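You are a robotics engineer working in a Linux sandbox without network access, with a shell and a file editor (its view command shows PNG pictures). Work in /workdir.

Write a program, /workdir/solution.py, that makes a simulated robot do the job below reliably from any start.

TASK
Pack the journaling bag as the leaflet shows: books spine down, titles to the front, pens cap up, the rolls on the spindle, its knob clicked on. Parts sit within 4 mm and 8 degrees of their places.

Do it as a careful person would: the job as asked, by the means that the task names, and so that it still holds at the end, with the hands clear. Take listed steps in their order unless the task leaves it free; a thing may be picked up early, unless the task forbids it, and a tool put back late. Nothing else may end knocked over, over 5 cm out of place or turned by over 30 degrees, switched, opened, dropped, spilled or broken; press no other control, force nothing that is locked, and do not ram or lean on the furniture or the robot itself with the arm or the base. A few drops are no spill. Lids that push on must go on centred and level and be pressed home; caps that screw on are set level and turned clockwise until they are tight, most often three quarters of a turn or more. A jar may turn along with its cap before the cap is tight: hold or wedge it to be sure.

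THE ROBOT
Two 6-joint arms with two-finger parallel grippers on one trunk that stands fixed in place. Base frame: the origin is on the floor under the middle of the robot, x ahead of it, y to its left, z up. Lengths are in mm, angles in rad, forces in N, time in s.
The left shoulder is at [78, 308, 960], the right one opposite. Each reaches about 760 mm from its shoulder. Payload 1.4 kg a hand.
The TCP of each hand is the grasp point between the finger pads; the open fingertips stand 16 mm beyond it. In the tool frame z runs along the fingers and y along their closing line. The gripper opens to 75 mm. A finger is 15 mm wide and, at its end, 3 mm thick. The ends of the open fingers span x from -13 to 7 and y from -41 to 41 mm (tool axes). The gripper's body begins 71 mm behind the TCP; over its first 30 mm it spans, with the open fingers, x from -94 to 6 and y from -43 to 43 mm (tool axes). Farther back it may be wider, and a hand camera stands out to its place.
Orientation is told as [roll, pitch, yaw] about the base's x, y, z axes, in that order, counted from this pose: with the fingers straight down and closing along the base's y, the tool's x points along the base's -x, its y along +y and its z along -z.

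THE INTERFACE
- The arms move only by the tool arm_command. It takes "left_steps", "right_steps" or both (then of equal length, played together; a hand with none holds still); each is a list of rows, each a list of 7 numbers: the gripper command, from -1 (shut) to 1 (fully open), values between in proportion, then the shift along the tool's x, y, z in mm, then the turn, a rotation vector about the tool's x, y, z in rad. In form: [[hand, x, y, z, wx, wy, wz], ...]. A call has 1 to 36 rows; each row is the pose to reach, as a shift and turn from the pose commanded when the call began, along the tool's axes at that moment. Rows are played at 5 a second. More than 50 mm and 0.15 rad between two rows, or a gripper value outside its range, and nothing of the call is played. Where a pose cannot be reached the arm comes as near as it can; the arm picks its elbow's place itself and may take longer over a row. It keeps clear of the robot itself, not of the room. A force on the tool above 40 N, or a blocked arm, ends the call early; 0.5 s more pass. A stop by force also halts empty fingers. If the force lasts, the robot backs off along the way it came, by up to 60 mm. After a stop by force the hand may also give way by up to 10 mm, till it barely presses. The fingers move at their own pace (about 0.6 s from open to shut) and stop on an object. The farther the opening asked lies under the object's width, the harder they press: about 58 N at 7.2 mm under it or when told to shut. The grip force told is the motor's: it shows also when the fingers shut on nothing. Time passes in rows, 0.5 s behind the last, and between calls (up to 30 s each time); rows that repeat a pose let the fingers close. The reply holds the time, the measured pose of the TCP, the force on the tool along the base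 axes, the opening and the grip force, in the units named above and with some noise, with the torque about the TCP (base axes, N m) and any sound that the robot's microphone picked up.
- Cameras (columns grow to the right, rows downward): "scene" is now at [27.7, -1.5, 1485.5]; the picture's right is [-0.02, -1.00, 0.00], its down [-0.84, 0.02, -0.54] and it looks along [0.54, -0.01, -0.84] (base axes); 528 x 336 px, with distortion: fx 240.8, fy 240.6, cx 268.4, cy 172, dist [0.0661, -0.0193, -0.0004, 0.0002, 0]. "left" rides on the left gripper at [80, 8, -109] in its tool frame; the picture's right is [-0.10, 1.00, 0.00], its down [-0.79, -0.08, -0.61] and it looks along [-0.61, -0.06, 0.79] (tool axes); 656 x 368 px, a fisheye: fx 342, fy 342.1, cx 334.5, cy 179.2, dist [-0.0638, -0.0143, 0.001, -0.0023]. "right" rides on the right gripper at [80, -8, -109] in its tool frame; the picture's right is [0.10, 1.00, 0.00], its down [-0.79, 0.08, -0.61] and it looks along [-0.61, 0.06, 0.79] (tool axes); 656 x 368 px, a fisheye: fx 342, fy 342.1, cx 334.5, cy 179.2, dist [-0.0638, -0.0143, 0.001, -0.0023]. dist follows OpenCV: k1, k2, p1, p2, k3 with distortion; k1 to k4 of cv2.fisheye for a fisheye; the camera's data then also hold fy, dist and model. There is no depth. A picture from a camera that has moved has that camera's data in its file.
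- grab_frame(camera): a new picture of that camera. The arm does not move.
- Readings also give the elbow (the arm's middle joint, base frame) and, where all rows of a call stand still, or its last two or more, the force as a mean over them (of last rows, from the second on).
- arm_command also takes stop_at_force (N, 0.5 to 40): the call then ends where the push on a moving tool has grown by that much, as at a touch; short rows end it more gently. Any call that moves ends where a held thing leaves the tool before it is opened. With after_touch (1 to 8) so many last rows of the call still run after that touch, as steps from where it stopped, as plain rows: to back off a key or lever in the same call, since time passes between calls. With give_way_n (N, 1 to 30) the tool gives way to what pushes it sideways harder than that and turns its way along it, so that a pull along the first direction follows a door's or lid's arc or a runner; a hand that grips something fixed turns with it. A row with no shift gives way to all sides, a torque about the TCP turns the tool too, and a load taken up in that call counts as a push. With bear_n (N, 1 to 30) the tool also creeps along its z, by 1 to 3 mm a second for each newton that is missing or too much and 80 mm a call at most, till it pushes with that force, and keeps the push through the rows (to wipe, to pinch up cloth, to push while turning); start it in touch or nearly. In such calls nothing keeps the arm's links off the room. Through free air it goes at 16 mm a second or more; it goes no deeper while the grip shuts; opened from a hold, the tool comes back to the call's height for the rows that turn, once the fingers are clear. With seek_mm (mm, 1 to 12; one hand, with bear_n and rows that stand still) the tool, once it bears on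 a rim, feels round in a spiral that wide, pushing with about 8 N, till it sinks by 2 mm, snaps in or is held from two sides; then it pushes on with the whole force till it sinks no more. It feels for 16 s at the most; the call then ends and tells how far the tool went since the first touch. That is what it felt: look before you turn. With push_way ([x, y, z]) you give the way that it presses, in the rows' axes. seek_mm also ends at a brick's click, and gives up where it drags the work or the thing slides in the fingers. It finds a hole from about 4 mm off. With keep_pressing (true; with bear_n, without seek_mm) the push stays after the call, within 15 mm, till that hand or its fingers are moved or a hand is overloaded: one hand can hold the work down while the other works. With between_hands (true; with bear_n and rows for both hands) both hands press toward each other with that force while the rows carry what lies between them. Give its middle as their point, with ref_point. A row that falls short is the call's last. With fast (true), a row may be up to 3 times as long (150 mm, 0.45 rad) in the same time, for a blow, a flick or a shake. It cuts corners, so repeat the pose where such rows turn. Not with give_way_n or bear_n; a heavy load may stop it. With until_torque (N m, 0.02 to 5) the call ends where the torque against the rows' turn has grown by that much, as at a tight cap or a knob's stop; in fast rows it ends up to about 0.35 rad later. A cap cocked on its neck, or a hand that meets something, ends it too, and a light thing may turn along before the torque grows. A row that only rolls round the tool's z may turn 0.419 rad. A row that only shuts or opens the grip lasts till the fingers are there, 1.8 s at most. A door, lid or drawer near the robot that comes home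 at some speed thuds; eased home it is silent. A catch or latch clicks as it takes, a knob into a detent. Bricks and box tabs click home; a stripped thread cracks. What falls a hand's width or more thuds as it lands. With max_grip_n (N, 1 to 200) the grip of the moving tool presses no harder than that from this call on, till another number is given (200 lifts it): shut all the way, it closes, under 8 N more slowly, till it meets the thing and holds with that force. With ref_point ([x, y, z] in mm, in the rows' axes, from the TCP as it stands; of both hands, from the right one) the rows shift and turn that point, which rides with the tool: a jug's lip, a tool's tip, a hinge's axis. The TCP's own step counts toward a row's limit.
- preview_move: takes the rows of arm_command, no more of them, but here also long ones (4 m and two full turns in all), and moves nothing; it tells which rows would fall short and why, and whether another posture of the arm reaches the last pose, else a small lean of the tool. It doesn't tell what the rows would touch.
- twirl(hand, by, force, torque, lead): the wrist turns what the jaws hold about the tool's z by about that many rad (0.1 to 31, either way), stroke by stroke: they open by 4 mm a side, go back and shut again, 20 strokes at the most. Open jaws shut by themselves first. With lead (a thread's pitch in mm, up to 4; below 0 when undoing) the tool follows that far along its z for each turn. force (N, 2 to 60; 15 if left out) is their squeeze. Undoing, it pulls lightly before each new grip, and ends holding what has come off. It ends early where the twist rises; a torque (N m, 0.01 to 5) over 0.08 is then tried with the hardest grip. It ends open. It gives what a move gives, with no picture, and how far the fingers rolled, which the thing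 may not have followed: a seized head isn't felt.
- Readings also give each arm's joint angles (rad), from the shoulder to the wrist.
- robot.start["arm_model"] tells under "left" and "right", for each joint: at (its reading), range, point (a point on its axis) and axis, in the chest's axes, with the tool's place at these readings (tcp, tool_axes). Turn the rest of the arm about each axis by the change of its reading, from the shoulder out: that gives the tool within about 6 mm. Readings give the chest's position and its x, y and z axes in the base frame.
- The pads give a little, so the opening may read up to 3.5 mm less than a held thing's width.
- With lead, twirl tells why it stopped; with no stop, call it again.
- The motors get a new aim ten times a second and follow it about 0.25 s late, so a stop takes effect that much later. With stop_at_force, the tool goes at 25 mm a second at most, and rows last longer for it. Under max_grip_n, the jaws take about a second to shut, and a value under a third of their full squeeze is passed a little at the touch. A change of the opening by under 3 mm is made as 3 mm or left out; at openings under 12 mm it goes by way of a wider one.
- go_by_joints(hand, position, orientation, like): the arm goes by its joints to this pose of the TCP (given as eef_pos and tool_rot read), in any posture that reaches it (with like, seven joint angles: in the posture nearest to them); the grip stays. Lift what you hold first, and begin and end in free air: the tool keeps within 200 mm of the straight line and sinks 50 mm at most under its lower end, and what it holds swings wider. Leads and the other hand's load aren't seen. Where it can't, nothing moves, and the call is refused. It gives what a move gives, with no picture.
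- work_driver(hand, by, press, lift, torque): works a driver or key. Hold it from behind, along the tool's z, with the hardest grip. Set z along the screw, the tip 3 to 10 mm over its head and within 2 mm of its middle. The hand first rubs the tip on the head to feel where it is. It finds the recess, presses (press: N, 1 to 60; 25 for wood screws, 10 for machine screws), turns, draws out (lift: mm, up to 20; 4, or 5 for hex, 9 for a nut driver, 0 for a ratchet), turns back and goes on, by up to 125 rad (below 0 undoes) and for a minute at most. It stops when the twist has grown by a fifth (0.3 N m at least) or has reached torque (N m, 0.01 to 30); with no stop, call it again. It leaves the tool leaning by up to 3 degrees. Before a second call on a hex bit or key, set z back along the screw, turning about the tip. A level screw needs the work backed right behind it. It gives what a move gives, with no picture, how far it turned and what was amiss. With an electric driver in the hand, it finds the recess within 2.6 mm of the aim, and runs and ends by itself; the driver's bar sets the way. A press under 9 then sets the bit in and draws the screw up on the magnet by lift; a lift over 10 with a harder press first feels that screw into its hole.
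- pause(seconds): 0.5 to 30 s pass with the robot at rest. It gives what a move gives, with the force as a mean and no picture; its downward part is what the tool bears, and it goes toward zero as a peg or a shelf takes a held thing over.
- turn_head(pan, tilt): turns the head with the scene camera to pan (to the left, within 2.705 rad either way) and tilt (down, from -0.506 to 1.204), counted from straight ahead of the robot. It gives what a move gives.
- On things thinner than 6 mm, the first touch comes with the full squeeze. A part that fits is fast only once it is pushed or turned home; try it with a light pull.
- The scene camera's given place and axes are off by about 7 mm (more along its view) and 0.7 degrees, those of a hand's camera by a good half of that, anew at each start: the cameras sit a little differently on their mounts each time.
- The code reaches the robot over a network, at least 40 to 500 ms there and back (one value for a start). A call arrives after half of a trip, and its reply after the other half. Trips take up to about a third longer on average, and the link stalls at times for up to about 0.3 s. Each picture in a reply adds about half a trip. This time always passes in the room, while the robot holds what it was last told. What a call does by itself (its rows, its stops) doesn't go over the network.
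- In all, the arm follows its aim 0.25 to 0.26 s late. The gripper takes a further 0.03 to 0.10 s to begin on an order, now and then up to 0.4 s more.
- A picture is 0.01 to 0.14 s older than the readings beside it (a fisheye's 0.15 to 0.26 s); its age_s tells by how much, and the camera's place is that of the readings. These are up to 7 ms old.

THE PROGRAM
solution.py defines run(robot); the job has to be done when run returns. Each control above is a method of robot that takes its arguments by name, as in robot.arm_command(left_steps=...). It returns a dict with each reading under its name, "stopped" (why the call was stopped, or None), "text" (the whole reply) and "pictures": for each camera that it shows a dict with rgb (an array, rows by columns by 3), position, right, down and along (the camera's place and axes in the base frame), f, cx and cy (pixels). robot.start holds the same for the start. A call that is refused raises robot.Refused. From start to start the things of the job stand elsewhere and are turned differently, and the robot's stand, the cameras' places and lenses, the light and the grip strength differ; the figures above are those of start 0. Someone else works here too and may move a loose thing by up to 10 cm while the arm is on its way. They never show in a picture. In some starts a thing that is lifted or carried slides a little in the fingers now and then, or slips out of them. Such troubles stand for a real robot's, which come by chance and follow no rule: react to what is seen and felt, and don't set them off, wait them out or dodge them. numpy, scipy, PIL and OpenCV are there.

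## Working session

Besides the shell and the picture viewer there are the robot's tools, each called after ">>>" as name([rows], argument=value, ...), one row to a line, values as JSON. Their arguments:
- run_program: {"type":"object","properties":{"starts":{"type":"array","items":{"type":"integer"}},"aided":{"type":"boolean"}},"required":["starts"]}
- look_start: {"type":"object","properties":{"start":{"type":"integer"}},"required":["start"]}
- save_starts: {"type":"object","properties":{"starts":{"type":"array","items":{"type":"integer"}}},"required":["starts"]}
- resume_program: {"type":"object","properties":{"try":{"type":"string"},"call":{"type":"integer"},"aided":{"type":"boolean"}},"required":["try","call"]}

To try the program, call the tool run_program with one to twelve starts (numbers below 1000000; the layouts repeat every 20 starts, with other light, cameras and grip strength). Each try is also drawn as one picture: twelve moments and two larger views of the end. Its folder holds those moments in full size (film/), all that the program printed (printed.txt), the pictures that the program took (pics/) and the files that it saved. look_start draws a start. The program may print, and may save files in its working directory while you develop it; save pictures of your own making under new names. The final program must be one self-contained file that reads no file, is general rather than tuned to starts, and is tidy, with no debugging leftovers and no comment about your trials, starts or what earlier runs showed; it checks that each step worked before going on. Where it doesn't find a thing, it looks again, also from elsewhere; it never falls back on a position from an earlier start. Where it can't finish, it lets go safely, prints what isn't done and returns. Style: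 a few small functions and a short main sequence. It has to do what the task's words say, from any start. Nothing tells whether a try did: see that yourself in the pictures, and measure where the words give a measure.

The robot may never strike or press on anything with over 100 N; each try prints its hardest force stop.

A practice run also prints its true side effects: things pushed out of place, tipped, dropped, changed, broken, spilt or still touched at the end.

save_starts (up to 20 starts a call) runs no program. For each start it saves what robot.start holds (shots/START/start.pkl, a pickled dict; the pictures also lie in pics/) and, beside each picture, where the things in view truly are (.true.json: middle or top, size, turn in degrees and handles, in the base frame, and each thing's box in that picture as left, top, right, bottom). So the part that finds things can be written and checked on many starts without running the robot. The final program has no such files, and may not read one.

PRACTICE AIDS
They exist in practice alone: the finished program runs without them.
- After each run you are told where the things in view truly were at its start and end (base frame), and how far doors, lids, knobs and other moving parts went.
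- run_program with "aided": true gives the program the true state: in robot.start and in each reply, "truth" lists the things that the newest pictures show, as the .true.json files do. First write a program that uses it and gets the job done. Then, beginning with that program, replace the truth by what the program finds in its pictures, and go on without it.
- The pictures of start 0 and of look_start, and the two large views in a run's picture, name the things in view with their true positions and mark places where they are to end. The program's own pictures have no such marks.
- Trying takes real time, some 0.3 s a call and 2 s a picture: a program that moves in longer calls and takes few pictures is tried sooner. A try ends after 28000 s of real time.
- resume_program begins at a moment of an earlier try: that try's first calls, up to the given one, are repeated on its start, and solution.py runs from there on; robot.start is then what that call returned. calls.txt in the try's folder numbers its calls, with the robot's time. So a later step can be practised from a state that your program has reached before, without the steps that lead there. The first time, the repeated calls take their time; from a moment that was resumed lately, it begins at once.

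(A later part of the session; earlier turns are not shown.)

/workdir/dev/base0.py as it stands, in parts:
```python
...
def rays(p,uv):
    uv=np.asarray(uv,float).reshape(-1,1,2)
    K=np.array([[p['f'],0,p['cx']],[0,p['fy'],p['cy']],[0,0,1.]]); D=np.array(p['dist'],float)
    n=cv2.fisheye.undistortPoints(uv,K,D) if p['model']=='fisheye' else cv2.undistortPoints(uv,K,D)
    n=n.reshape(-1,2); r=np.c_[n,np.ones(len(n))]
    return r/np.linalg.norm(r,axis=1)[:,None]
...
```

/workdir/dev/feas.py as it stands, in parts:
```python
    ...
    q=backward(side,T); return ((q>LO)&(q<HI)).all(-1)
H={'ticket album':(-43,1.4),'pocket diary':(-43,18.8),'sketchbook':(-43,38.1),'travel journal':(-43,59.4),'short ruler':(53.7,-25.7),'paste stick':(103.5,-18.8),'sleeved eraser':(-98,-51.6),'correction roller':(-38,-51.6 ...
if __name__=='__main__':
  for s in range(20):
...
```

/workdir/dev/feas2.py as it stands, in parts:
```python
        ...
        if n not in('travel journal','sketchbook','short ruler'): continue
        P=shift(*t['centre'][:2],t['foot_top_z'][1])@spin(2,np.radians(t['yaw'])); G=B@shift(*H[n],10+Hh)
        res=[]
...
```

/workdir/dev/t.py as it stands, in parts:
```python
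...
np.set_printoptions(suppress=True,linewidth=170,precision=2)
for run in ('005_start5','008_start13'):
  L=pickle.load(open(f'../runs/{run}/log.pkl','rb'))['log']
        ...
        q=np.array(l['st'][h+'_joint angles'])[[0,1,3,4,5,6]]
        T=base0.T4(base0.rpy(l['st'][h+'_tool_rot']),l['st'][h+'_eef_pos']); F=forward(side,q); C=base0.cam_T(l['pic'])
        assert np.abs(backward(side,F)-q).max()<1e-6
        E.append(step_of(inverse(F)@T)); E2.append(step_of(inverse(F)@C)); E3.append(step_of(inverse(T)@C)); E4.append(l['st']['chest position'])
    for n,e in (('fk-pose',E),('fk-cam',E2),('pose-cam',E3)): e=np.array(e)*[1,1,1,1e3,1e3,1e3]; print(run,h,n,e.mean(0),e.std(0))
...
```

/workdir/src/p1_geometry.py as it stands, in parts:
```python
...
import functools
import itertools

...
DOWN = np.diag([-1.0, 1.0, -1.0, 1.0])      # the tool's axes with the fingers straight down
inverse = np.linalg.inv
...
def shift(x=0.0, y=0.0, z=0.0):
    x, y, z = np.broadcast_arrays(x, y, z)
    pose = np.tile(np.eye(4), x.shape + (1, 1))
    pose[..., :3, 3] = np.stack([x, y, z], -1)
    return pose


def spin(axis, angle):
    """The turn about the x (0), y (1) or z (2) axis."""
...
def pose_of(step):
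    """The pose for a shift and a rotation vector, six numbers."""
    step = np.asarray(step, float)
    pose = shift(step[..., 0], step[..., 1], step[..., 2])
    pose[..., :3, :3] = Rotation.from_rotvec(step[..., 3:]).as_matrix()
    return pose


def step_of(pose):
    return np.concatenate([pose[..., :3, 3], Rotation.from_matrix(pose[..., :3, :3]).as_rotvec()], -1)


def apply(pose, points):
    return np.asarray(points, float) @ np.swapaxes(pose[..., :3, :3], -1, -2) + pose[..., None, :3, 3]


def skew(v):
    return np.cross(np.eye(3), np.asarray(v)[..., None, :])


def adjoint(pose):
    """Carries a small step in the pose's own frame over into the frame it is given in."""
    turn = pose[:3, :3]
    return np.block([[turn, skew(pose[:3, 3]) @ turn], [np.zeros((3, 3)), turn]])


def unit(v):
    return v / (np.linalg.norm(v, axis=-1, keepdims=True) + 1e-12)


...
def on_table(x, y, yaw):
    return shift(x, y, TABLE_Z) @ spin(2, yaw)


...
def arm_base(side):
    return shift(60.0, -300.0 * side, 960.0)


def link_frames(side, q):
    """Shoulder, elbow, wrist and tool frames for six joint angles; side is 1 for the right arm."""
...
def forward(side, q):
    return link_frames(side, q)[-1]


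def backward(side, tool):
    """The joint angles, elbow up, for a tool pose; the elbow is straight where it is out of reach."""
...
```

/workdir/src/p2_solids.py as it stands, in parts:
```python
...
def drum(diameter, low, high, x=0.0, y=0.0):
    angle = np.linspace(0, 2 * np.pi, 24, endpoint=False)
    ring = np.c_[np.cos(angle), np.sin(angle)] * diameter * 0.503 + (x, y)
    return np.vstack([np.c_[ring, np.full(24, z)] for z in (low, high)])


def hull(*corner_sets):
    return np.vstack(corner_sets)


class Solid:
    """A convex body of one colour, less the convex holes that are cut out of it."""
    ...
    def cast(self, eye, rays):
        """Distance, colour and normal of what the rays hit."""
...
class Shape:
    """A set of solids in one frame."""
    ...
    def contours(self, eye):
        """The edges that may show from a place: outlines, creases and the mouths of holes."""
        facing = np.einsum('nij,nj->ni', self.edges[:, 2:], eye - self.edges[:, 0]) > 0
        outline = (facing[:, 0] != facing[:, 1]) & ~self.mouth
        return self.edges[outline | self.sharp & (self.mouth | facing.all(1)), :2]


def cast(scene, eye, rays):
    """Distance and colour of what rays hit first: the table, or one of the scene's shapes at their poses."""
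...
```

View /workdir/v/a.png

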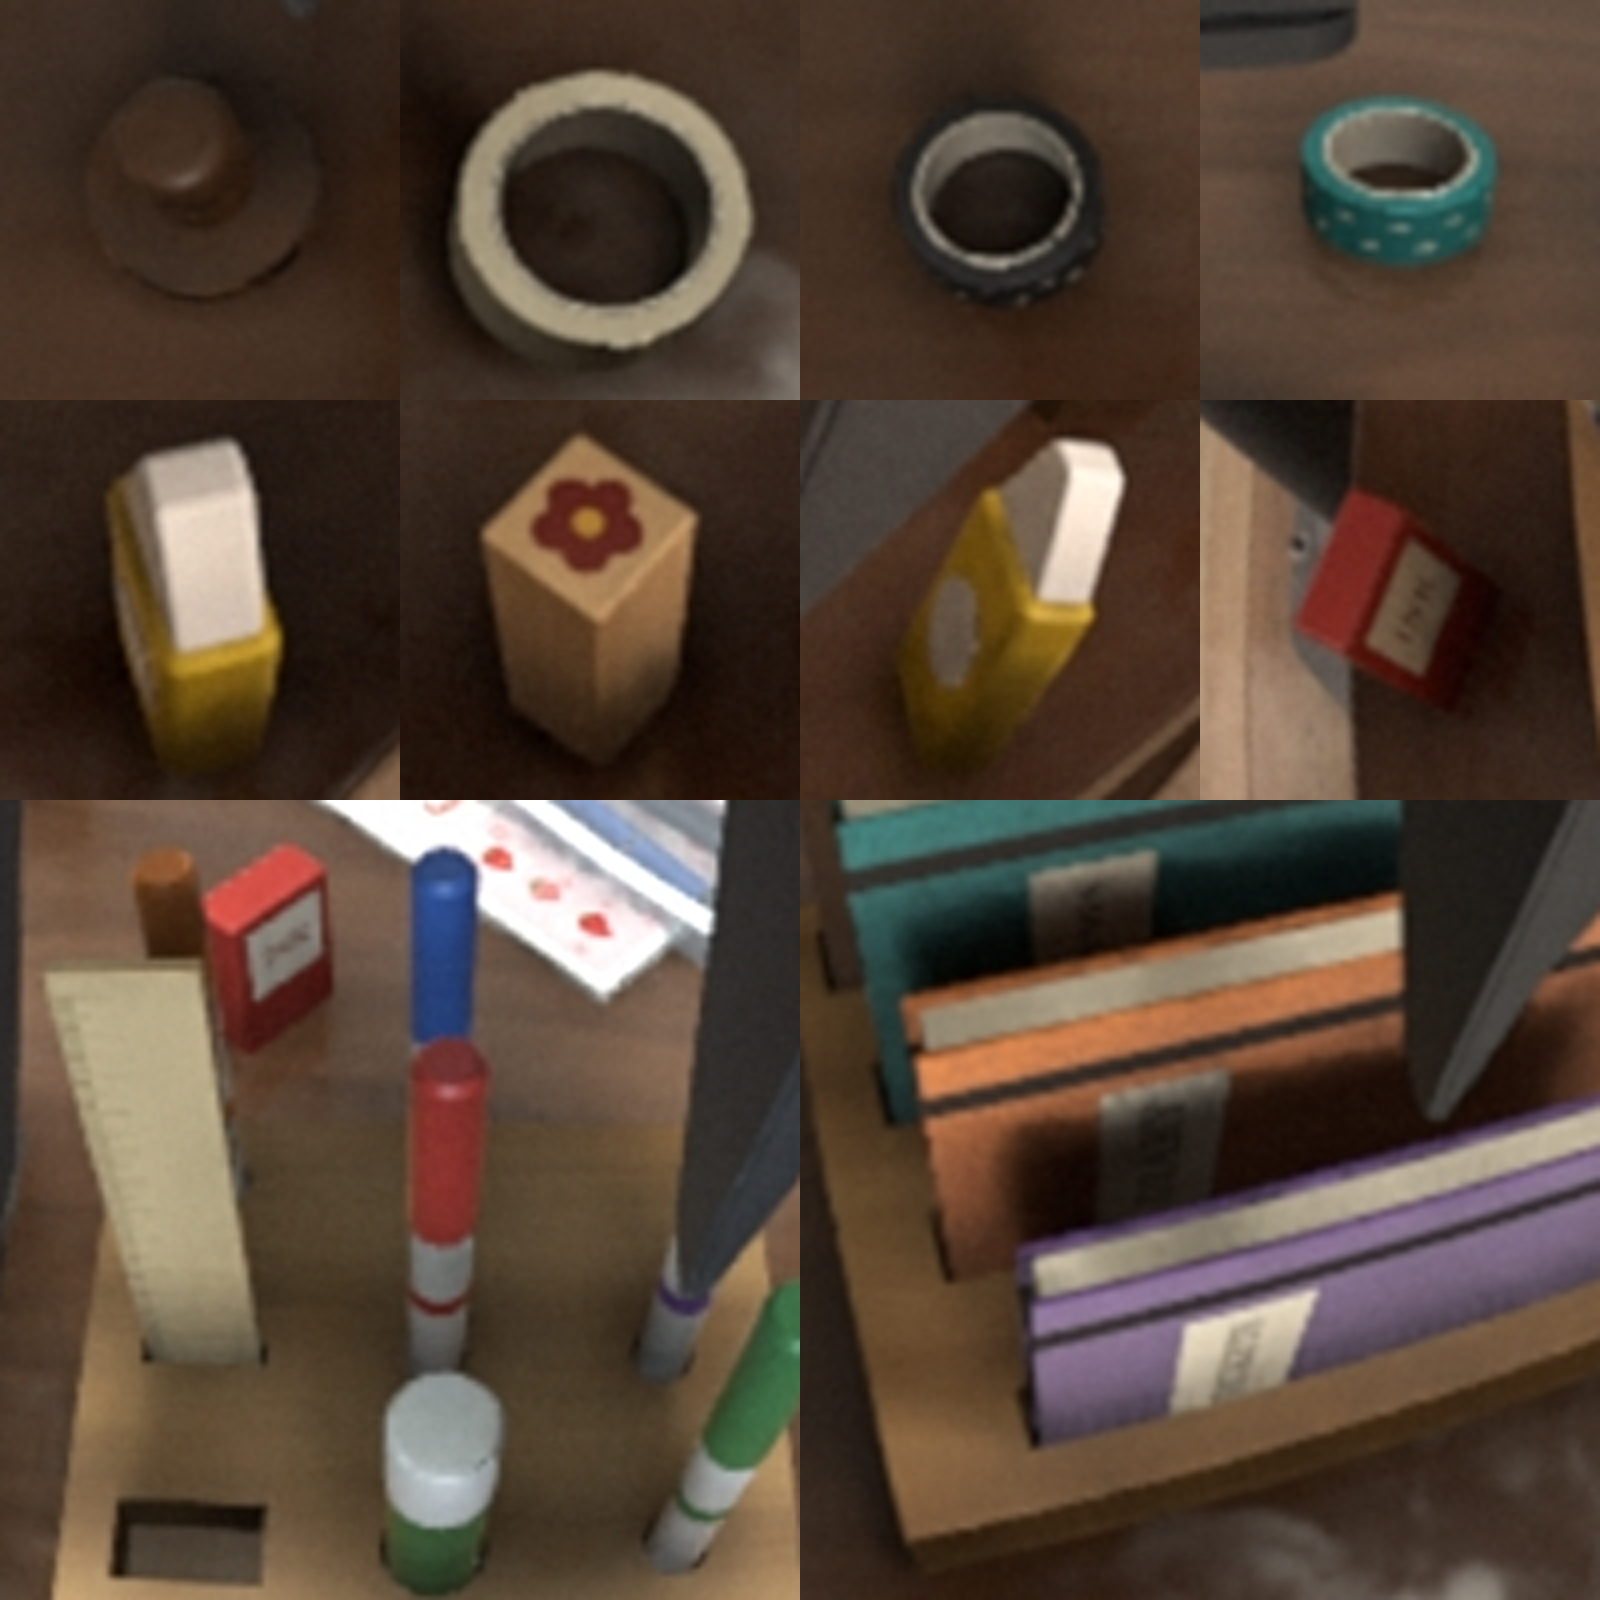

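```bash
cd /workdir && cat > src/p3_things.py <<'E'


# ---------------------------------------------------------------- what the things look like

TABLE_COLOUR = np.array([105.0, 72.0, 56.0])
WHITE, CREAM, WOOD, LEATHER = (215, 212, 208), (205, 198, 170), (185, 138, 85), (140, 105, 75)
FELT, CANVAS, SHADE, STEEL = (118, 126, 114), (190, 188, 180), (30, 32, 28), (66, 68, 74)
DECK_Z, RIM_Z, FLOOR_Z = 56.0, 78.0, 10.0
STAND_Z = 36.0
SPINDLE = (87.0, 36.0)

# name: length, thickness, height, colour, y of its slot in the bag, y of its slot in the rack
BOOKS = {'ticket album': (125, 10, 80, (140, 105, 165), 1.4, -57), 'pocket diary': (140, 12, 92, (205, 115, 65), 18.8, -19),
         'sketchbook': (148, 14, 105, (45, 120, 120), 38.1, 19), 'travel journal': (160, 16, 120, (100, 75, 65), 59.4, 57)}
ROLLS = {'teal roll': (35, 135, 130), 'cream roll': (205, 195, 155), 'black roll': (45, 43, 43)}
# name: colour, place in the block; in the bag they stand in this order from the left
PENS = {'red pen': ((185, 45, 48), (0, 23)), 'orange pen': ((200, 105, 35), (-52, 69)), 'green pen': ((65, 150, 75), (52, -23)),
        'blue pen': ((35, 75, 175), (0, 69)), 'purple pen': ((120, 65, 165), (52, 23))}
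PEN_HOLES = [(-108.0 + 30 * i, -25.7) for i in range(5)]


def bag_shape():
    holes = [box(length + 3, width + 2, FLOOR_Z, DECK_Z + 0.01, -43, y) for length, width, _, _, y, _ in BOOKS.values()]
    holes += [drum(13.8, FLOOR_Z, DECK_Z + 0.01, *at) for at in PEN_HOLES]
    holes += [drum(21.6, FLOOR_Z, DECK_Z + 0.01, 103.5, -18.8)]
    holes += [box(length, width, FLOOR_Z, DECK_Z + 0.01, x, y) for length, width, x, y in (
        (27.7, 5.4, 53.7, -25.7), (24, 14, -98, -51.6), (32, 18, -38, -51.6), (20, 20, 23.8, -51.6), (38, 19, 87.6, -51.6))]
    return Shape(Solid(box(270, 150, 0, RIM_Z - 2), CANVAS, Solid(box(262, 142, 3, RIM_Z - 1.99), CANVAS)),
                 Solid(box(270, 150, RIM_Z - 2, RIM_Z), LEATHER, Solid(box(262, 142, RIM_Z - 2.01, RIM_Z + 0.01), LEATHER)),
                 Solid(box(262, 142, 3, DECK_Z), FELT, *[Solid(hole, SHADE) for hole in holes]),
                 Solid(hull(drum(26, DECK_Z, 98, *SPINDLE), drum(21, 98, 101, *SPINDLE)), (215, 170, 115)),
                 Solid(drum(8, 101, 111, *SPINDLE), (215, 170, 115)),
                 Solid(box(44, 0.6, 40, 66, 0, -75.2), (125, 62, 32)))


def rack_shape():
    slots = [Solid(box(length + 3, width + 2, 6, STAND_Z + 0.01, 0, y), (50, 38, 25)) for length, width, _, _, _, y in BOOKS.values()]
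    return Shape(Solid(box(184, 160, 0, STAND_Z), WOOD, *slots))


def block_shape():
    pockets = [drum(14.5, 6, STAND_Z + 0.01, *at) for _, at in PENS.values()] + [drum(22, 18, STAND_Z + 0.01, 0, -23)]
    pockets += [box(length, width, 18, STAND_Z + 0.01, x, y) for length, width, x, y in (
        (28, 6, -52, 23), (24, 14, -52, -69), (32, 18, -52, -23), (20, 20, 0, -69), (38, 19, 52, -69))]
    return Shape(Solid(box(160, 190, 0, STAND_Z), WOOD, *[Solid(pocket, (70, 55, 40)) for pocket in pockets]))


def book_shape(length, width, height, colour):
    covers = [Solid(box(length, 1.5, 0, height, 0, side * (width - 1.5) / 2), colour) for side in (-1, 1)]
    return Shape(*covers, Solid(box(length, width - 3, 0, 2), colour),
                 Solid(box(length - 3, width - 3, 2, height - 1.5), CREAM),
                 Solid(box(length, 0.3, height - 15, height - 11, 0, -width / 2), (55, 52, 50)),
                 Solid(box(length * 0.18, 0.3, height * 0.2, height * 0.75, -length * 0.21, -width / 2), CREAM))


def roll_shape(colour):
    return Shape(Solid(drum(38, 0, 15), colour, Solid(drum(30, -0.01, 15.01), CREAM)),
                 Solid(drum(30, 0, 15), CREAM, Solid(drum(27.5, -0.01, 15.01), (150, 145, 130))))


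def pen_shape(colour):
    return Shape(Solid(drum(12, 0, 87), WHITE), Solid(drum(12.3, 66, 70), colour),
                 Solid(hull(drum(13, 87, 133), drum(10, 133, 135)), colour))


def finger_shape(side):
    """One finger in the tool's axes with the gripper shut."""
    outline = [(6, 16, 0, 2.8), (-6, 16, 0, 2.8), (6, -6, 0.8, 7), (-27, -6, 0.8, 7)], \
              [(6, -6, 0.8, 7), (-27, -6, 0.8, 7), (6, -48, 2.6, 35), (-70, -48, 2.6, 35)]
    return Shape(*[Solid(np.array([(x, side * y, z) for x, z, *faces in part for y in faces], float), STEEL)
                   for part in outline])


def palm_shape():
    return Shape(Solid(box(90, 150, -100, -52, -39), STEEL))


OTHERS = {
    'knob': lambda: Shape(Solid(drum(34, 0, 3), (100, 68, 46)), Solid(drum(17, 3, 17), (108, 66, 40))),
    'paste stick': lambda: Shape(Solid(drum(20, 0, 62), (70, 130, 60)),
                                 Solid(hull(drum(20, 62, 84), drum(18, 84, 85)), WHITE)),
    'eraser': lambda: Shape(Solid(box(22, 12, 0, 42), (35, 70, 140)), Solid(box(21.4, 11.4, 42, 60), WHITE)),
    'correction roller': lambda: Shape(Solid(box(30, 16, 0, 52), (205, 165, 25)),
                                       Solid(hull(box(26, 10, 52, 53), box(9, 10, 71, 72)), WHITE)),
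    'peg stamp': lambda: Shape(Solid(box(18, 18, 0, 60), (205, 160, 105)), Solid(drum(13, 60, 60.6), (135, 50, 42))),
    'ink pad': lambda: Shape(Solid(box(36, 17, 0, 54), (185, 48, 42)), Solid(box(26, 17.4, 24, 46), WHITE)),
    'ruler': lambda: Shape(Solid(box(26, 4, 0, 150), (215, 200, 150))),
}
E
cat > src/p4_belief.py <<'E'


# ---------------------------------------------------------------- what is known, and how well

def sigmas(along, up, tip, turn):
    """Standard deviations of a pose: sideways, upward, tipping and turning."""
    return np.array([along, along, up, tip, tip, turn], float)


class Belief:
    """A Kalman filter over the errors of all nodes: arms, cameras and things."""

    def __init__(self):
        self.cov, self.nodes = np.zeros((0, 0)), []

    def enrol(self, node, spread):
        count = len(self.cov)
        self.cov = np.pad(self.cov, (0, len(spread)))
        self.nodes.append(node)
        slots = np.arange(count, count + len(spread))
        self.fade(slots, spread)
        return slots

    def fade(self, slots, spread, keep=0.0):
        """Keep only a share of what is known of some numbers."""
        self.cov[slots] *= keep
        self.cov[:, slots] *= keep
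        self.loosen(slots, np.sqrt(1 - keep ** 2) * np.asarray(spread))

    def loosen(self, slots, spread):
        self.cov[slots, slots] += np.square(spread)

    def fuse(self, slope, info, pull):
        """Take in a measurement of `slope @ errors`, given as information matrix and vector."""
        link = self.cov @ slope.T
        gain = link @ inverse(np.eye(len(info)) + info @ slope @ link)
        self.cov -= gain @ info @ link.T
        self.cov = (self.cov + self.cov.T) / 2
        for node in self.nodes:
            node.absorb(gain[node.slots] @ pull)


class Node:
    """A frame with an uncertain pose on its carrier, or in the room where it has none."""

    def __init__(self, belief, local, spread, carrier=None):
        self.belief, self.local, self.carrier = belief, local, carrier
        self.slots = belief.enrol(self, spread)

    @property
    def pose(self):
        return self.local if self.carrier is None else self.carrier.pose @ self.local

    def slope(self):
        """How the pose, in its own axes, depends on the belief's errors."""
        slope = np.zeros((6, len(self.belief.cov)))
        slope[:, self.slots] = np.eye(6)
        return slope if self.carrier is None else slope + adjoint(inverse(self.local)) @ self.carrier.slope()

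    def slope_from(self, other):
        return self.slope() - adjoint(inverse(self.pose) @ other.pose) @ other.slope()

    def absorb(self, step):
        self.local = self.local @ pose_of(step)

    def put(self, local, spread, carrier=None):
        self.local, self.carrier = local, carrier
        self.belief.fade(self.slots, spread)


class Thing(Node):
    """A node with a shape; its origin lies under its middle, with x along its length and y to its back."""

    def __init__(self, belief, name, shape):
        super().__init__(belief, np.eye(4), np.zeros(6))
        self.name, self.shape, self.found = name, shape, False

    def put(self, local, spread, carrier=None):
        super().put(local, spread, carrier)
        self.found = True


class ArmModel:
    """Where a tool truly is for its joint readings. The unknowns are joint offsets, the base's
    place, sag under gravity, play in the first joint and a small rest that changes along the way."""
    WANDER = np.array([0.5, 0.5, 0.5, 0.003, 0.003, 0.003])
    SPREAD = np.r_[[0.035] * 6, 4, 4, 4, 0.02, 0.02, 0.01, [0.015] * 4, 0.002, WANDER]

    def __init__(self, belief, side):
        self.belief, self.side = belief, side
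        self.errors = np.zeros(len(self.SPREAD))
        self.errors[16] = -0.0027
        self.slots = belief.enrol(self, self.SPREAD)
        self.joints, self.swing, self.pose = None, 0.0, None

    def true_pose(self, joints, errors=None):
        errors = self.errors if errors is None else errors
        shoulder, elbow, wrist, tool = link_frames(self.side, joints)
        hand = apply(tool, [(-44, 0, -100)])[..., 0, :]
        outward = spin(2, self.side * joints[..., 0])[..., :3, :2]
        out = [np.einsum('...i,...ij->...j', p - arm_base(self.side)[:3, 3], outward)
               for p in (elbow[..., :3, 3], wrist[..., :3, 3], hand)]
        levers = np.stack([out[0][..., 0] + out[2][..., 0], out[2][..., 0] - out[0][..., 0],
                           out[2][..., 0] - out[1][..., 0], out[2][..., 1]], -1) / (700, 400, 200, 200)
        bent = joints + errors[..., :6]
        bent[..., 1:5] += levers * errors[..., 12:16]
        bent[..., 0] += self.swing * errors[..., 16]
        base = arm_base(self.side)
        return base @ pose_of(errors[..., 6:12]) @ inverse(base) @ forward(self.side, bent) @ pose_of(errors[..., 17:])

    def joints_for(self, pose):
        """The joint readings at which the tool truly has this pose."""
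        aim = pose
        for _ in range(4):
            joints = backward(self.side, aim)
            aim = forward(self.side, joints) @ inverse(self.true_pose(joints)) @ pose
        return backward(self.side, aim)

    def read(self, reading):
        joints = backward(self.side, reading)
        if self.joints is not None:
            way = np.linalg.norm(step_of(inverse(forward(self.side, self.joints)) @ reading) * (1, 1, 1, 200, 200, 200))
            keep = np.exp(-max(way - 0.3, 0) / 150)
            self.errors[17:] *= keep
            self.belief.fade(self.slots[17:], self.WANDER, keep)
            self.swing = np.clip(self.swing + (joints[0] - self.joints[0]) / 0.0027, -1, 1)
        self.joints, self.pose = joints, self.true_pose(joints)

    def slope(self):
        nudges = np.diag(self.SPREAD * 1e-3)
        slope = np.zeros((6, len(self.belief.cov)))
        slope[:, self.slots] = step_of(inverse(self.pose) @ self.true_pose(self.joints, self.errors + nudges)).T / nudges.diagonal()
        return slope

    def absorb(self, step):
        self.errors += step
        self.pose = self.true_pose(self.joints)
E
cat > src/p5_vision.py <<'E'


# ---------------------------------------------------------------- fitting outlines to pictures

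TONE_AXES = np.array([[0.3, 1.8, 0.9], [0.5, -1.8, 0.9], [0.2, 0.0, -1.8]], np.float32)
MODEL_ERROR = np.diag(np.square([0.12, 0.12, 0.25, 0.002, 0.002, 0.001]))
RANDOM = np.random.default_rng(0)


def tone(rgb):
    """Brightness and two colour differences; their contrasts don't depend on exposure or colour cast."""
    return np.log(np.asarray(rgb, np.float32) + 12) @ TONE_AXES


def lookup(image, pixels):
    pixels = pixels.astype(np.float32)
    rows = pixels.reshape(-1, pixels.shape[-2], 2)
    values = [cv2.remap(image, rows[i:i + 30000], None, cv2.INTER_LINEAR, borderMode=cv2.BORDER_REPLICATE)
              for i in range(0, len(rows), 30000)]
    return np.concatenate(values).reshape(pixels.shape[:-1] + image.shape[2:])


def given_pose(picture):
    pose = shift(*picture['position'])
    pose[:3, :3] = Rotation.from_matrix(np.c_[picture['right'], picture['down'], picture['along']]).as_matrix()
    return pose


class View:
    """A picture with the pose it was taken from, made `shrink` times smaller."""

    def __init__(self, picture, pose, shrink=1):
        self.picture, self.pose, self.lens = picture, pose, np.array(picture['dist'], float)
        self.fisheye = picture['model'] == 'fisheye'
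        self.focal = np.array([picture['f'], picture['fy']]) / shrink
        self.middle = (np.array([picture['cx'], picture['cy']]) + 0.5) / shrink - 0.5
        rgb = cv2.resize(np.asarray(picture['rgb'], np.float32), None, fx=1 / shrink, fy=1 / shrink, interpolation=cv2.INTER_AREA)
        self.size = np.array(rgb.shape[1::-1])
        self.rgb = cv2.GaussianBlur(rgb, (0, 0), 0.6)
        self.tones, self.soft_tones = tone(self.rgb), cv2.GaussianBlur(tone(rgb), (0, 0), 1.1)

    def project(self, points):
        """The pixels of points given in the camera's axes."""
        across, k = np.linalg.norm(points[..., :2], axis=-1, keepdims=True) + 1e-9, self.lens
        angle = np.arctan2(across, points[..., 2:])
        if self.fisheye:
            radius = angle * np.polyval([k[3], k[2], k[1], k[0], 1], np.minimum(angle, 1.2) ** 2)
        else:
            radius = np.tan(np.minimum(angle, 1.2))
            radius = radius * np.polyval([k[4], k[1], k[0], 1], np.minimum(radius, 1.8) ** 2)
        return points[..., :2] / across * radius * self.focal + self.middle

    def shows(self, pixels, border=3):
        inside = ((pixels > border) & (pixels < self.size - 1 - border)).all(-1)
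        return inside & (np.linalg.norm((pixels - self.middle) / self.focal, axis=-1) < (0.93 if self.fisheye else 2))


def agreement(seen, expected):
    """From 0 to 1: how much a contrast across an edge is like the one expected."""
    power, due = np.einsum('...i,...i', seen, seen), np.einsum('...i,...i', expected, expected)
    miss = power + due - 2 * np.einsum('...i,...i', seen, expected)
    return power / (power + 0.003 + 0.03 * np.minimum(due, 1)) * np.exp(-miss / (0.12 + 0.8 * due))


class Outline:
    """The edges that a shape should show in a view, with the contrast expected across each."""

    def __init__(self, view, shape, pose, scene=(), most=500):
        self.view, self.seen_as = view, inverse(view.pose) @ pose
        eye = inverse(self.seen_as)[:3, 3]
        points, runs = np.swapaxes(shape.contours(eye), 0, 1)
        pixels = self.project(points)
        along = self.project(points + runs) - pixels
        length = np.linalg.norm(along, axis=1) * view.shows(pixels)
        gap = max(2.5, length.sum() / most / 2)
        picked = np.diff(np.floor(np.cumsum(length) / gap), prepend=0) > 0
        points, runs, pixels, along = points[picked], runs[picked], pixels[picked], along[picked]
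        normals = unit(along[:, ::-1] * (1, -1))
        aside = unit(np.cross(points - eye, runs))
        aside *= 1.5 / (((self.project(points + aside) - pixels) * normals).sum(1, keepdims=True) + 1e-9)
        sights = apply(pose, np.vstack([points, points + aside, points - aside])) - view.pose[:3, 3]
        depth, colour = cast([(shape, pose), *scene], view.pose[:3, 3], unit(sights))
        depth, tones = depth.reshape(3, -1), tone(colour).reshape(3, -1, 3)
        distance, expected = np.linalg.norm(points - eye, axis=1), tones[1] - tones[2]
        strength = np.linalg.norm(expected, axis=1)
        kept = (depth[0] > distance - 1) & (depth.min(0) > distance - 40) & (strength > 0.08)
        self.points, self.pixels, self.normals, self.expected = points[kept], pixels[kept], normals[kept], expected[kept]
        self.distance, self.weights = distance[kept], np.tanh(strength[kept] / 0.4) * gap / 2.5
        self.length = self.weights.sum() * 2.5
        lens = np.stack([self.project(self.points + 0.1 * axis) - self.pixels for axis in np.eye(3)], -1) / 0.1
        self.slopes = np.concatenate([lens, -lens @ skew(self.points)], -1)     # pixels per step of the pose

    def project(self, points):
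        return self.view.project(apply(self.seen_as, points))

    def moved(self, steps):
        return self.pixels.astype(np.float32) + np.tensordot(steps, self.slopes, (1, 2)).astype(np.float32)

    def rate(self, steps):
        """How well the picture bears out each edge after each of some steps of the pose."""
        pixels, aside = self.moved(steps), 1.7 * self.normals.astype(np.float32)
        contrast = lookup(self.view.soft_tones, pixels + aside) - lookup(self.view.soft_tones, pixels - aside)
        return agreement(contrast, self.expected)

    def match(self, step, reach):
        """How far the picture's edges lie from the outline after a step, and how like it they are."""
        along = np.arange(-reach - 1.5, reach + 1.6, 0.5)
        strips = self.moved(step[None])[0, :, None] + self.normals[:, None] * along[:, None]
        tones, rgb = lookup(self.view.tones, strips), lookup(self.view.rgb, strips)
        like = agreement(tones[:, 6:] - tones[:, :-6], self.expected[:, None])
        rise = np.linalg.norm(rgb[:, 2:] - rgb[:, :-2], axis=-1)
        before, peak, after = rise[:, 1:-3], rise[:, 2:-2], rise[:, 3:-1]
        like = like * ((peak >= before) & (peak > after))
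        best = np.arange(len(like)), (like * np.sqrt(peak) * np.exp(-(along[3:-3] / reach) ** 2)).argmax(1)
        fraction = (before - after)[best] / np.minimum((before + after - 2 * peak)[best], -1e-6)
        return along[3:-3][best[1]] + 0.25 * np.clip(fraction, -1, 1), like[best]


def align(view, shape, pose, spread, scene):
    """The step of the pose, within its covariance, after which the outline fits best."""
    values, vectors = np.linalg.eigh(spread)
    root, best = vectors * np.sqrt(np.maximum(values, 0)), np.zeros(6)
    for scale in (1.4, 0.5, 0.2, 0.08):
        outline = Outline(view, shape, pose @ pose_of(root @ best), scene, most=200)
        if len(outline.weights) < 8:
            break
        effect = np.einsum('nij,ni->nj', outline.slopes, outline.normals) @ root * scale
        pixels = np.linalg.svd(effect, compute_uv=False) / np.sqrt(len(effect))
        if pixels[0] < 0.6:
            break
        tries = RANDOM.normal(size=(int(min(60 * np.prod(1 + pixels), 6000)), 6)) * scale
        tries[0] = 0
        fit = outline.rate(tries @ root.T) @ outline.weights / outline.weights.sum()
        best = best + tries[(fit - 0.003 * np.square(best + tries).sum(1)).argmax()]
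    return root @ best


@dataclass
class Fit:
    """An outline's fit: the step to the pose seen, what the picture tells of that step, the share
    of the outline that was found, and the outline's length in pixels."""
    step: np.ndarray
    info: np.ndarray
    pull: np.ndarray
    quality: float
    length: float


def fit_outline(view, shape, pose, spread, scene):
    start = align(view, shape, pose, spread, scene)
    outline = Outline(view, shape, pose @ pose_of(start), scene)
    if len(outline.weights) < 8:
        return Fit(start, np.zeros((6, 6)), np.zeros(6), 0.0, 0.0)
    effect, step = np.einsum('nij,ni->nj', outline.slopes, outline.normals), np.zeros(6)
    for reach in (3.0, 2.0, 1.5, 1.5):
        offsets, like = outline.match(step, reach)
        offsets = offsets + effect @ step
        for _ in range(3):
            miss = offsets - effect @ step
            weights = like / (1 + (miss / (0.3 * reach)) ** 2) / 0.6 ** 2
            info = effect.T * weights @ effect
            pull = effect.T * weights @ offsets + info @ start
            step = spread @ np.linalg.solve(np.eye(6) + info @ spread, pull) - start
    quality = like * np.exp(-miss ** 2) @ outline.weights / outline.weights.sum()
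    damping = inverse(np.eye(6) + info @ MODEL_ERROR)
    return Fit(start + step, damping @ info, damping @ pull, quality, outline.length)
E
sed -i 's/^import itertools/import itertools\nfrom dataclasses import dataclass/' src/p1_geometry.py
cat > dev/lib.py <<'E'
import glob,pickle,json,time,sys
exec(compile(''.join(open(f).read() for f in sorted(glob.glob('/workdir/src/p[0-9]*.py'))),'/workdir/dev/all.py','exec'))
open('/workdir/dev/all.py','w').write(''.join(open(f).read() for f in sorted(glob.glob('/workdir/src/p[0-9]*.py'))))
np.set_printoptions(suppress=True,linewidth=170,precision=2)
def truth(s):
    T=[]
    for f in glob.glob(f'/workdir/shots/{s}/pics/*.true.json'):
        L=json.load(open(f))['things']
        if len(L)>len(T): T=L
    return T
def overlay(view,outs,s=2,crop=None,gain=1):
    im=cv2.resize(np.clip(view.picture['rgb'][...,::-1]*float(gain),0,255).astype(np.uint8),None,fx=s,fy=s,interpolation=cv2.INTER_CUBIC)
    k=im.shape[1]/view.size[0]
    for o in outs:
        if len(o.pixels)==0: continue
        d,l=o.match(np.zeros(6),2.)
        for p,a,b in zip(o.pixels,d,l):
            c=(0,255,0) if b>.3 and abs(a)<.7 else (0,255,255) if b>.3 else (0,0,255)
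            cv2.circle(im,tuple(((p+.5)*k-.5).round().astype(int)),0 if s<2 else 1,c,-1)
    if crop is not None:
        (x,y),w=crop; im=cv2.getRectSubPix(im,(int(w*s),int(w*s)),(float(x*s),float(y*s)))
    return im[::-1,::-1] if view.fisheye else im
def tile(ims,cols,f='a'):
    ims=list(ims)
    while len(ims)%cols: ims.append(ims[0]*0)
    cv2.imwrite(f'/workdir/v/{f}.png',np.vstack([np.hstack(ims[i:i+cols]) for i in range(0,len(ims),cols)]))
E
cat > dev/replay0.py <<'E'
from lib import *
def read_pose(st,h):
    p=shift(*st[h+'_eef_pos']); p[:3,:3]=Rotation.from_euler('xyz',st[h+'_tool_rot']).as_matrix(); return p@DOWN
SH={'bag':bag_shape(),'rack':rack_shape(),'block':block_shape()}
for n,b in BOOKS.items(): SH[n]=book_shape(*b[:4])
for n,b in PENS.items(): SH[n]=pen_shape(b[0])
for n,b in ROLLS.items(): SH[n]=roll_shape(b)
for n,b in OTHERS.items(): SH[n]=b()
FS={s:finger_shape(s) for s in(-1,1)}; PALM=palm_shape()
TN=['bag',*BOOKS,*PENS,'ruler','paste stick','eraser','correction roller','peg stamp','ink pad']
def replay(run,s,last,seeds={},verbose=True):
    L=pickle.load(open(f'/workdir/runs/{run}/log.pkl','rb'))['log'][:last]
    B=Belief(); A={};C={};M={}
    for h,side in(('left',-1),('right',1)):
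        l=[l for l in L if l['h']==h][0]; M[h]=inverse(read_pose(l['st'],h))@given_pose(l['pic'])
        A[h]=ArmModel(B,side); A[h].read(read_pose(L[0]['st'],h)); C[h]=Node(B,M[h],[2.5,2.5,3,.006,.006,.006],A[h])
    T={n:Thing(B,n,SH[n]) for n in SH}; tr=dict(zip(TN,truth(s)))
    P={n:shift(*t['centre'][:2],t['foot_top_z'][0])@spin(2,np.radians(t['yaw'])) for n,t in tr.items()}
    for n in TN: T[n].put(P[n],sigmas(.6,.3,.002 if P[n][2,3]==750 else .02,.008))
    T['rack'].put(P['pocket diary']@shift(0,19,-6),sigmas(2,.3,.002,.008)); T['block'].put(P['red pen']@shift(0,-23,-6),sigmas(2,.3,.002,.008))
    out=[]
    for i,l in enumerate(L):
        h=l['h']; A[h].read(given_pose(l['pic'])@inverse(M[h])); w=l['st'][h+'_gripper_width']; v=View(l['pic'],C[h].pose); rec=[]
        for n,(j,u,z) in seeds.items():
            if j==i:
                import base0; r=C[h].pose[:3,:3]@base0.rays(l['pic'],[655-u[0],367-u[1]])[0]; o=C[h].pose[:3,3]; p=o+r*(750+z-o[2])/r[2]
                T[n].put(on_table(p[0],p[1],0),sigmas(4,.3,.002,.0))
        hand=lambda:[(FS[k],A[h].pose@shift(y=k*w/2)) for k in FS]+[(PALM,A[h].pose)]
        t0=time.time()
        for n,t in T.items():
            if not t.found: continue
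            v.pose=C[h].pose; H=t.slope_from(C[h]); sc=hand()+[(u.shape,u.pose) for u in T.values() if u is not t and u.found]
            f=fit_outline(v,t.shape,t.pose,H@B.cov@H.T,sc)
            if f.length>60:
                ok=f.quality>.3
                if ok: B.fuse(H,f.info,f.pull)
                rec.append((n,f,ok))
        v.pose=C[h].pose
        out.append(dict(view=v,hand=hand(),tool=A[h].pose,w=w,h=h,poses={n:t.pose for n,t in T.items() if t.found},rec=rec))
        if verbose: print(i,h[0],f'{time.time()-t0:.1f}s',' '.join(f'{n.split()[0][:4]}:{f.quality:.2f}' for n,f,ok in rec))
    return out,T,A,C
def outs(o,names=None):
    sc={n:(SH[n],p) for n,p in o['poses'].items()}
    return [Outline(o['view'],*sc[n],o['hand']+[x for k,x in sc.items() if k!=n],2000) for n in names or sc]
S13={'knob':(26,(221,278),3),'cream roll':(26,(381,287),15),'black roll':(24,(275,282),15),'teal roll':(24,(354,207),15)}
if __name__=='__main__':
    o,T,A,C=replay('005_start5',5,34)
    for h in A: print(A[h].errors*np.r_[[57.3]*6,1,1,1,[57.3]*8,1,1,1,[57.3]*3])
    tile([overlay(o[i]['view'],outs(o[i])+[Outline(o[i]['view'],*f,o[i]['hand']) for f in o[i]['hand']],1.5) for i in(5,16,17,32)],2)
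E
cd dev && time python replay0.py
```

```text
0 r 0.5s bag:0.31 rack:0.21 bloc:0.08 pock:0.39 sket:0.20 trav:0.40 red:0.14 oran:0.18 blue:0.18 ink:0.24 rule:0.21
1 r 0.2s bag:0.28 rack:0.38 bloc:0.18 sket:0.20 trav:0.43 oran:0.16 blue:0.30 ink:0.30 rule:0.36
2 r 0.1s bag:0.36 bloc:0.28 trav:0.49 oran:0.19 ink:0.22
3 r 0.1s bag:0.34 trav:0.39 ink:0.12
4 r 0.2s bag:0.17 bloc:0.05 oran:0.28 ink:0.25
5 r 0.2s bag:0.22 rack:0.36 sket:0.33 trav:0.18 ink:0.11
6 r 0.2s bag:0.11 rack:0.22 bloc:0.13 pock:0.03 sket:0.32 trav:0.15 oran:0.17 ink:0.15
7 r 0.2s bag:0.17 bloc:0.10 sket:0.24 trav:0.52 red:0.26 oran:0.19 blue:0.14 ink:0.18 rule:0.25
8 r 0.2s bag:0.24 rack:0.07 trav:0.41
9 r 0.2s bag:0.26 rack:0.17 pock:0.05 sket:0.20 trav:0.36
10 r 0.2s bag:0.21 rack:0.00 pock:0.35 sket:0.31 trav:0.40
11 r 0.2s bag:0.23 bloc:0.10 eras:0.17 corr:0.12 peg:0.03 ink:0.23
12 r 0.3s bag:0.19 rack:0.24 bloc:0.07 tick:0.36 pock:0.31 sket:0.27 trav:0.23 red:0.27 oran:0.16 purp:0.10 past:0.25 eras:0.18 corr:0.10 rule:0.27
13 r 0.3s bag:0.20 rack:0.20 bloc:0.12 tick:0.38 pock:0.33 sket:0.34 trav:0.29 red:0.22 purp:0.15 past:0.21 eras:0.12 corr:0.06 rule:0.25
14 r 0.3s bag:0.22 rack:0.15 bloc:0.09 pock:0.22 sket:0.20 trav:0.43 red:0.32 oran:0.23 blue:0.22 corr:0.17 ink:0.15 rule:0.18
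15 r 0.3s bag:0.13 bloc:0.14 sket:0.26 trav:0.38 red:0.25 oran:0.25 gree:0.29 blue:0.32 purp:0.22 ink:0.04 rule:0.20
16 r 0.3s bag:0.17 rack:0.10 bloc:0.11 sket:0.35 trav:0.28 red:0.22 oran:0.16 gree:0.19 blue:0.20 past:0.25 eras:0.21 corr:0.09 peg:0.40 ink:0.06 rule:0.09
17 r 0.3s bag:0.09 bloc:0.15 red:0.23 gree:0.19 blue:0.32 purp:0.20 past:0.11 eras:0.18 corr:0.08 ink:0.14 rule:0.13
18 r 0.2s bag:0.15 bloc:0.12 red:0.17 gree:0.19 blue:0.29 purp:0.28 past:0.29 eras:0.33 peg:0.08 ink:0.10 rule:0.20
19 l 0.3s bag:0.37 rack:0.39 sket:0.05 trav:0.08 oran:0.29 ink:0.31
20 l 0.3s bag:0.30 bloc:0.25 sket:0.26 trav:0.39 red:0.35 oran:0.34 gree:0.36 blue:0.23 purp:0.35 ink:0.52 rule:0.37
21 l 0.1s bag:0.29 bloc:0.13 trav:0.46 red:0.47 oran:0.37 blue:0.39 purp:0.38 ink:0.33 rule:0.32
22 l 0.1s bag:0.41 oran:0.39 blue:0.33 ink:0.22
23 l 0.1s bag:0.31 bloc:0.29 oran:0.12 ink:0.26
24 l 0.1s bag:0.26 rack:0.36 bloc:0.16 sket:0.39 trav:0.08 oran:0.34 ink:0.20
25 l 0.2s bag:0.37 rack:0.16 bloc:0.14 sket:0.06 trav:0.30 oran:0.32 blue:0.29 corr:0.35 ink:0.33 rule:0.23
26 l 0.2s bag:0.22 bloc:0.09 oran:0.11 eras:0.24 corr:0.25 ink:0.32 rule:0.13
27 l 0.2s bag:0.23 bloc:0.18 red:0.43 oran:0.36 blue:0.33 past:0.45 corr:0.28 ink:0.26 rule:0.11
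28 l 0.1s bag:0.39 bloc:0.19
29 l 0.1s bag:0.34
30 l 0.2s bag:0.26 rack:0.30 tick:0.23 pock:0.37 sket:0.35 trav:0.19
31 l 0.2s rack:0.23 tick:0.35 pock:0.43 sket:0.35 trav:0.42
32 l 0.1s bag:0.38 rack:0.03 sket:0.46 trav:0.36 ink:0.31
33 l 0.2s bag:0.28 rack:0.13 tick:0.45 pock:0.39 sket:0.31 trav:0.15 oran:0.18 corr:0.17
[ -0.82   2.3   -2.58  -2.58  -0.1   -0.8  -15.07  -4.31   3.02   0.19  -0.1    0.31  -0.02   2.12   0.88   0.07  -0.15   1.46   0.23   0.49  -0.06   0.18  -0.03]
[  0.53   3.72  -2.68   0.98  -0.38   2.35   5.41 -10.04 -11.61   3.32   0.89  -0.66  -1.91   1.86   0.94  -0.19  -0.03   0.32  -0.12   0.08   0.04   0.08   0.05]
real	0m8.287s
user	0m14.311s
sys	0m0.491s
```

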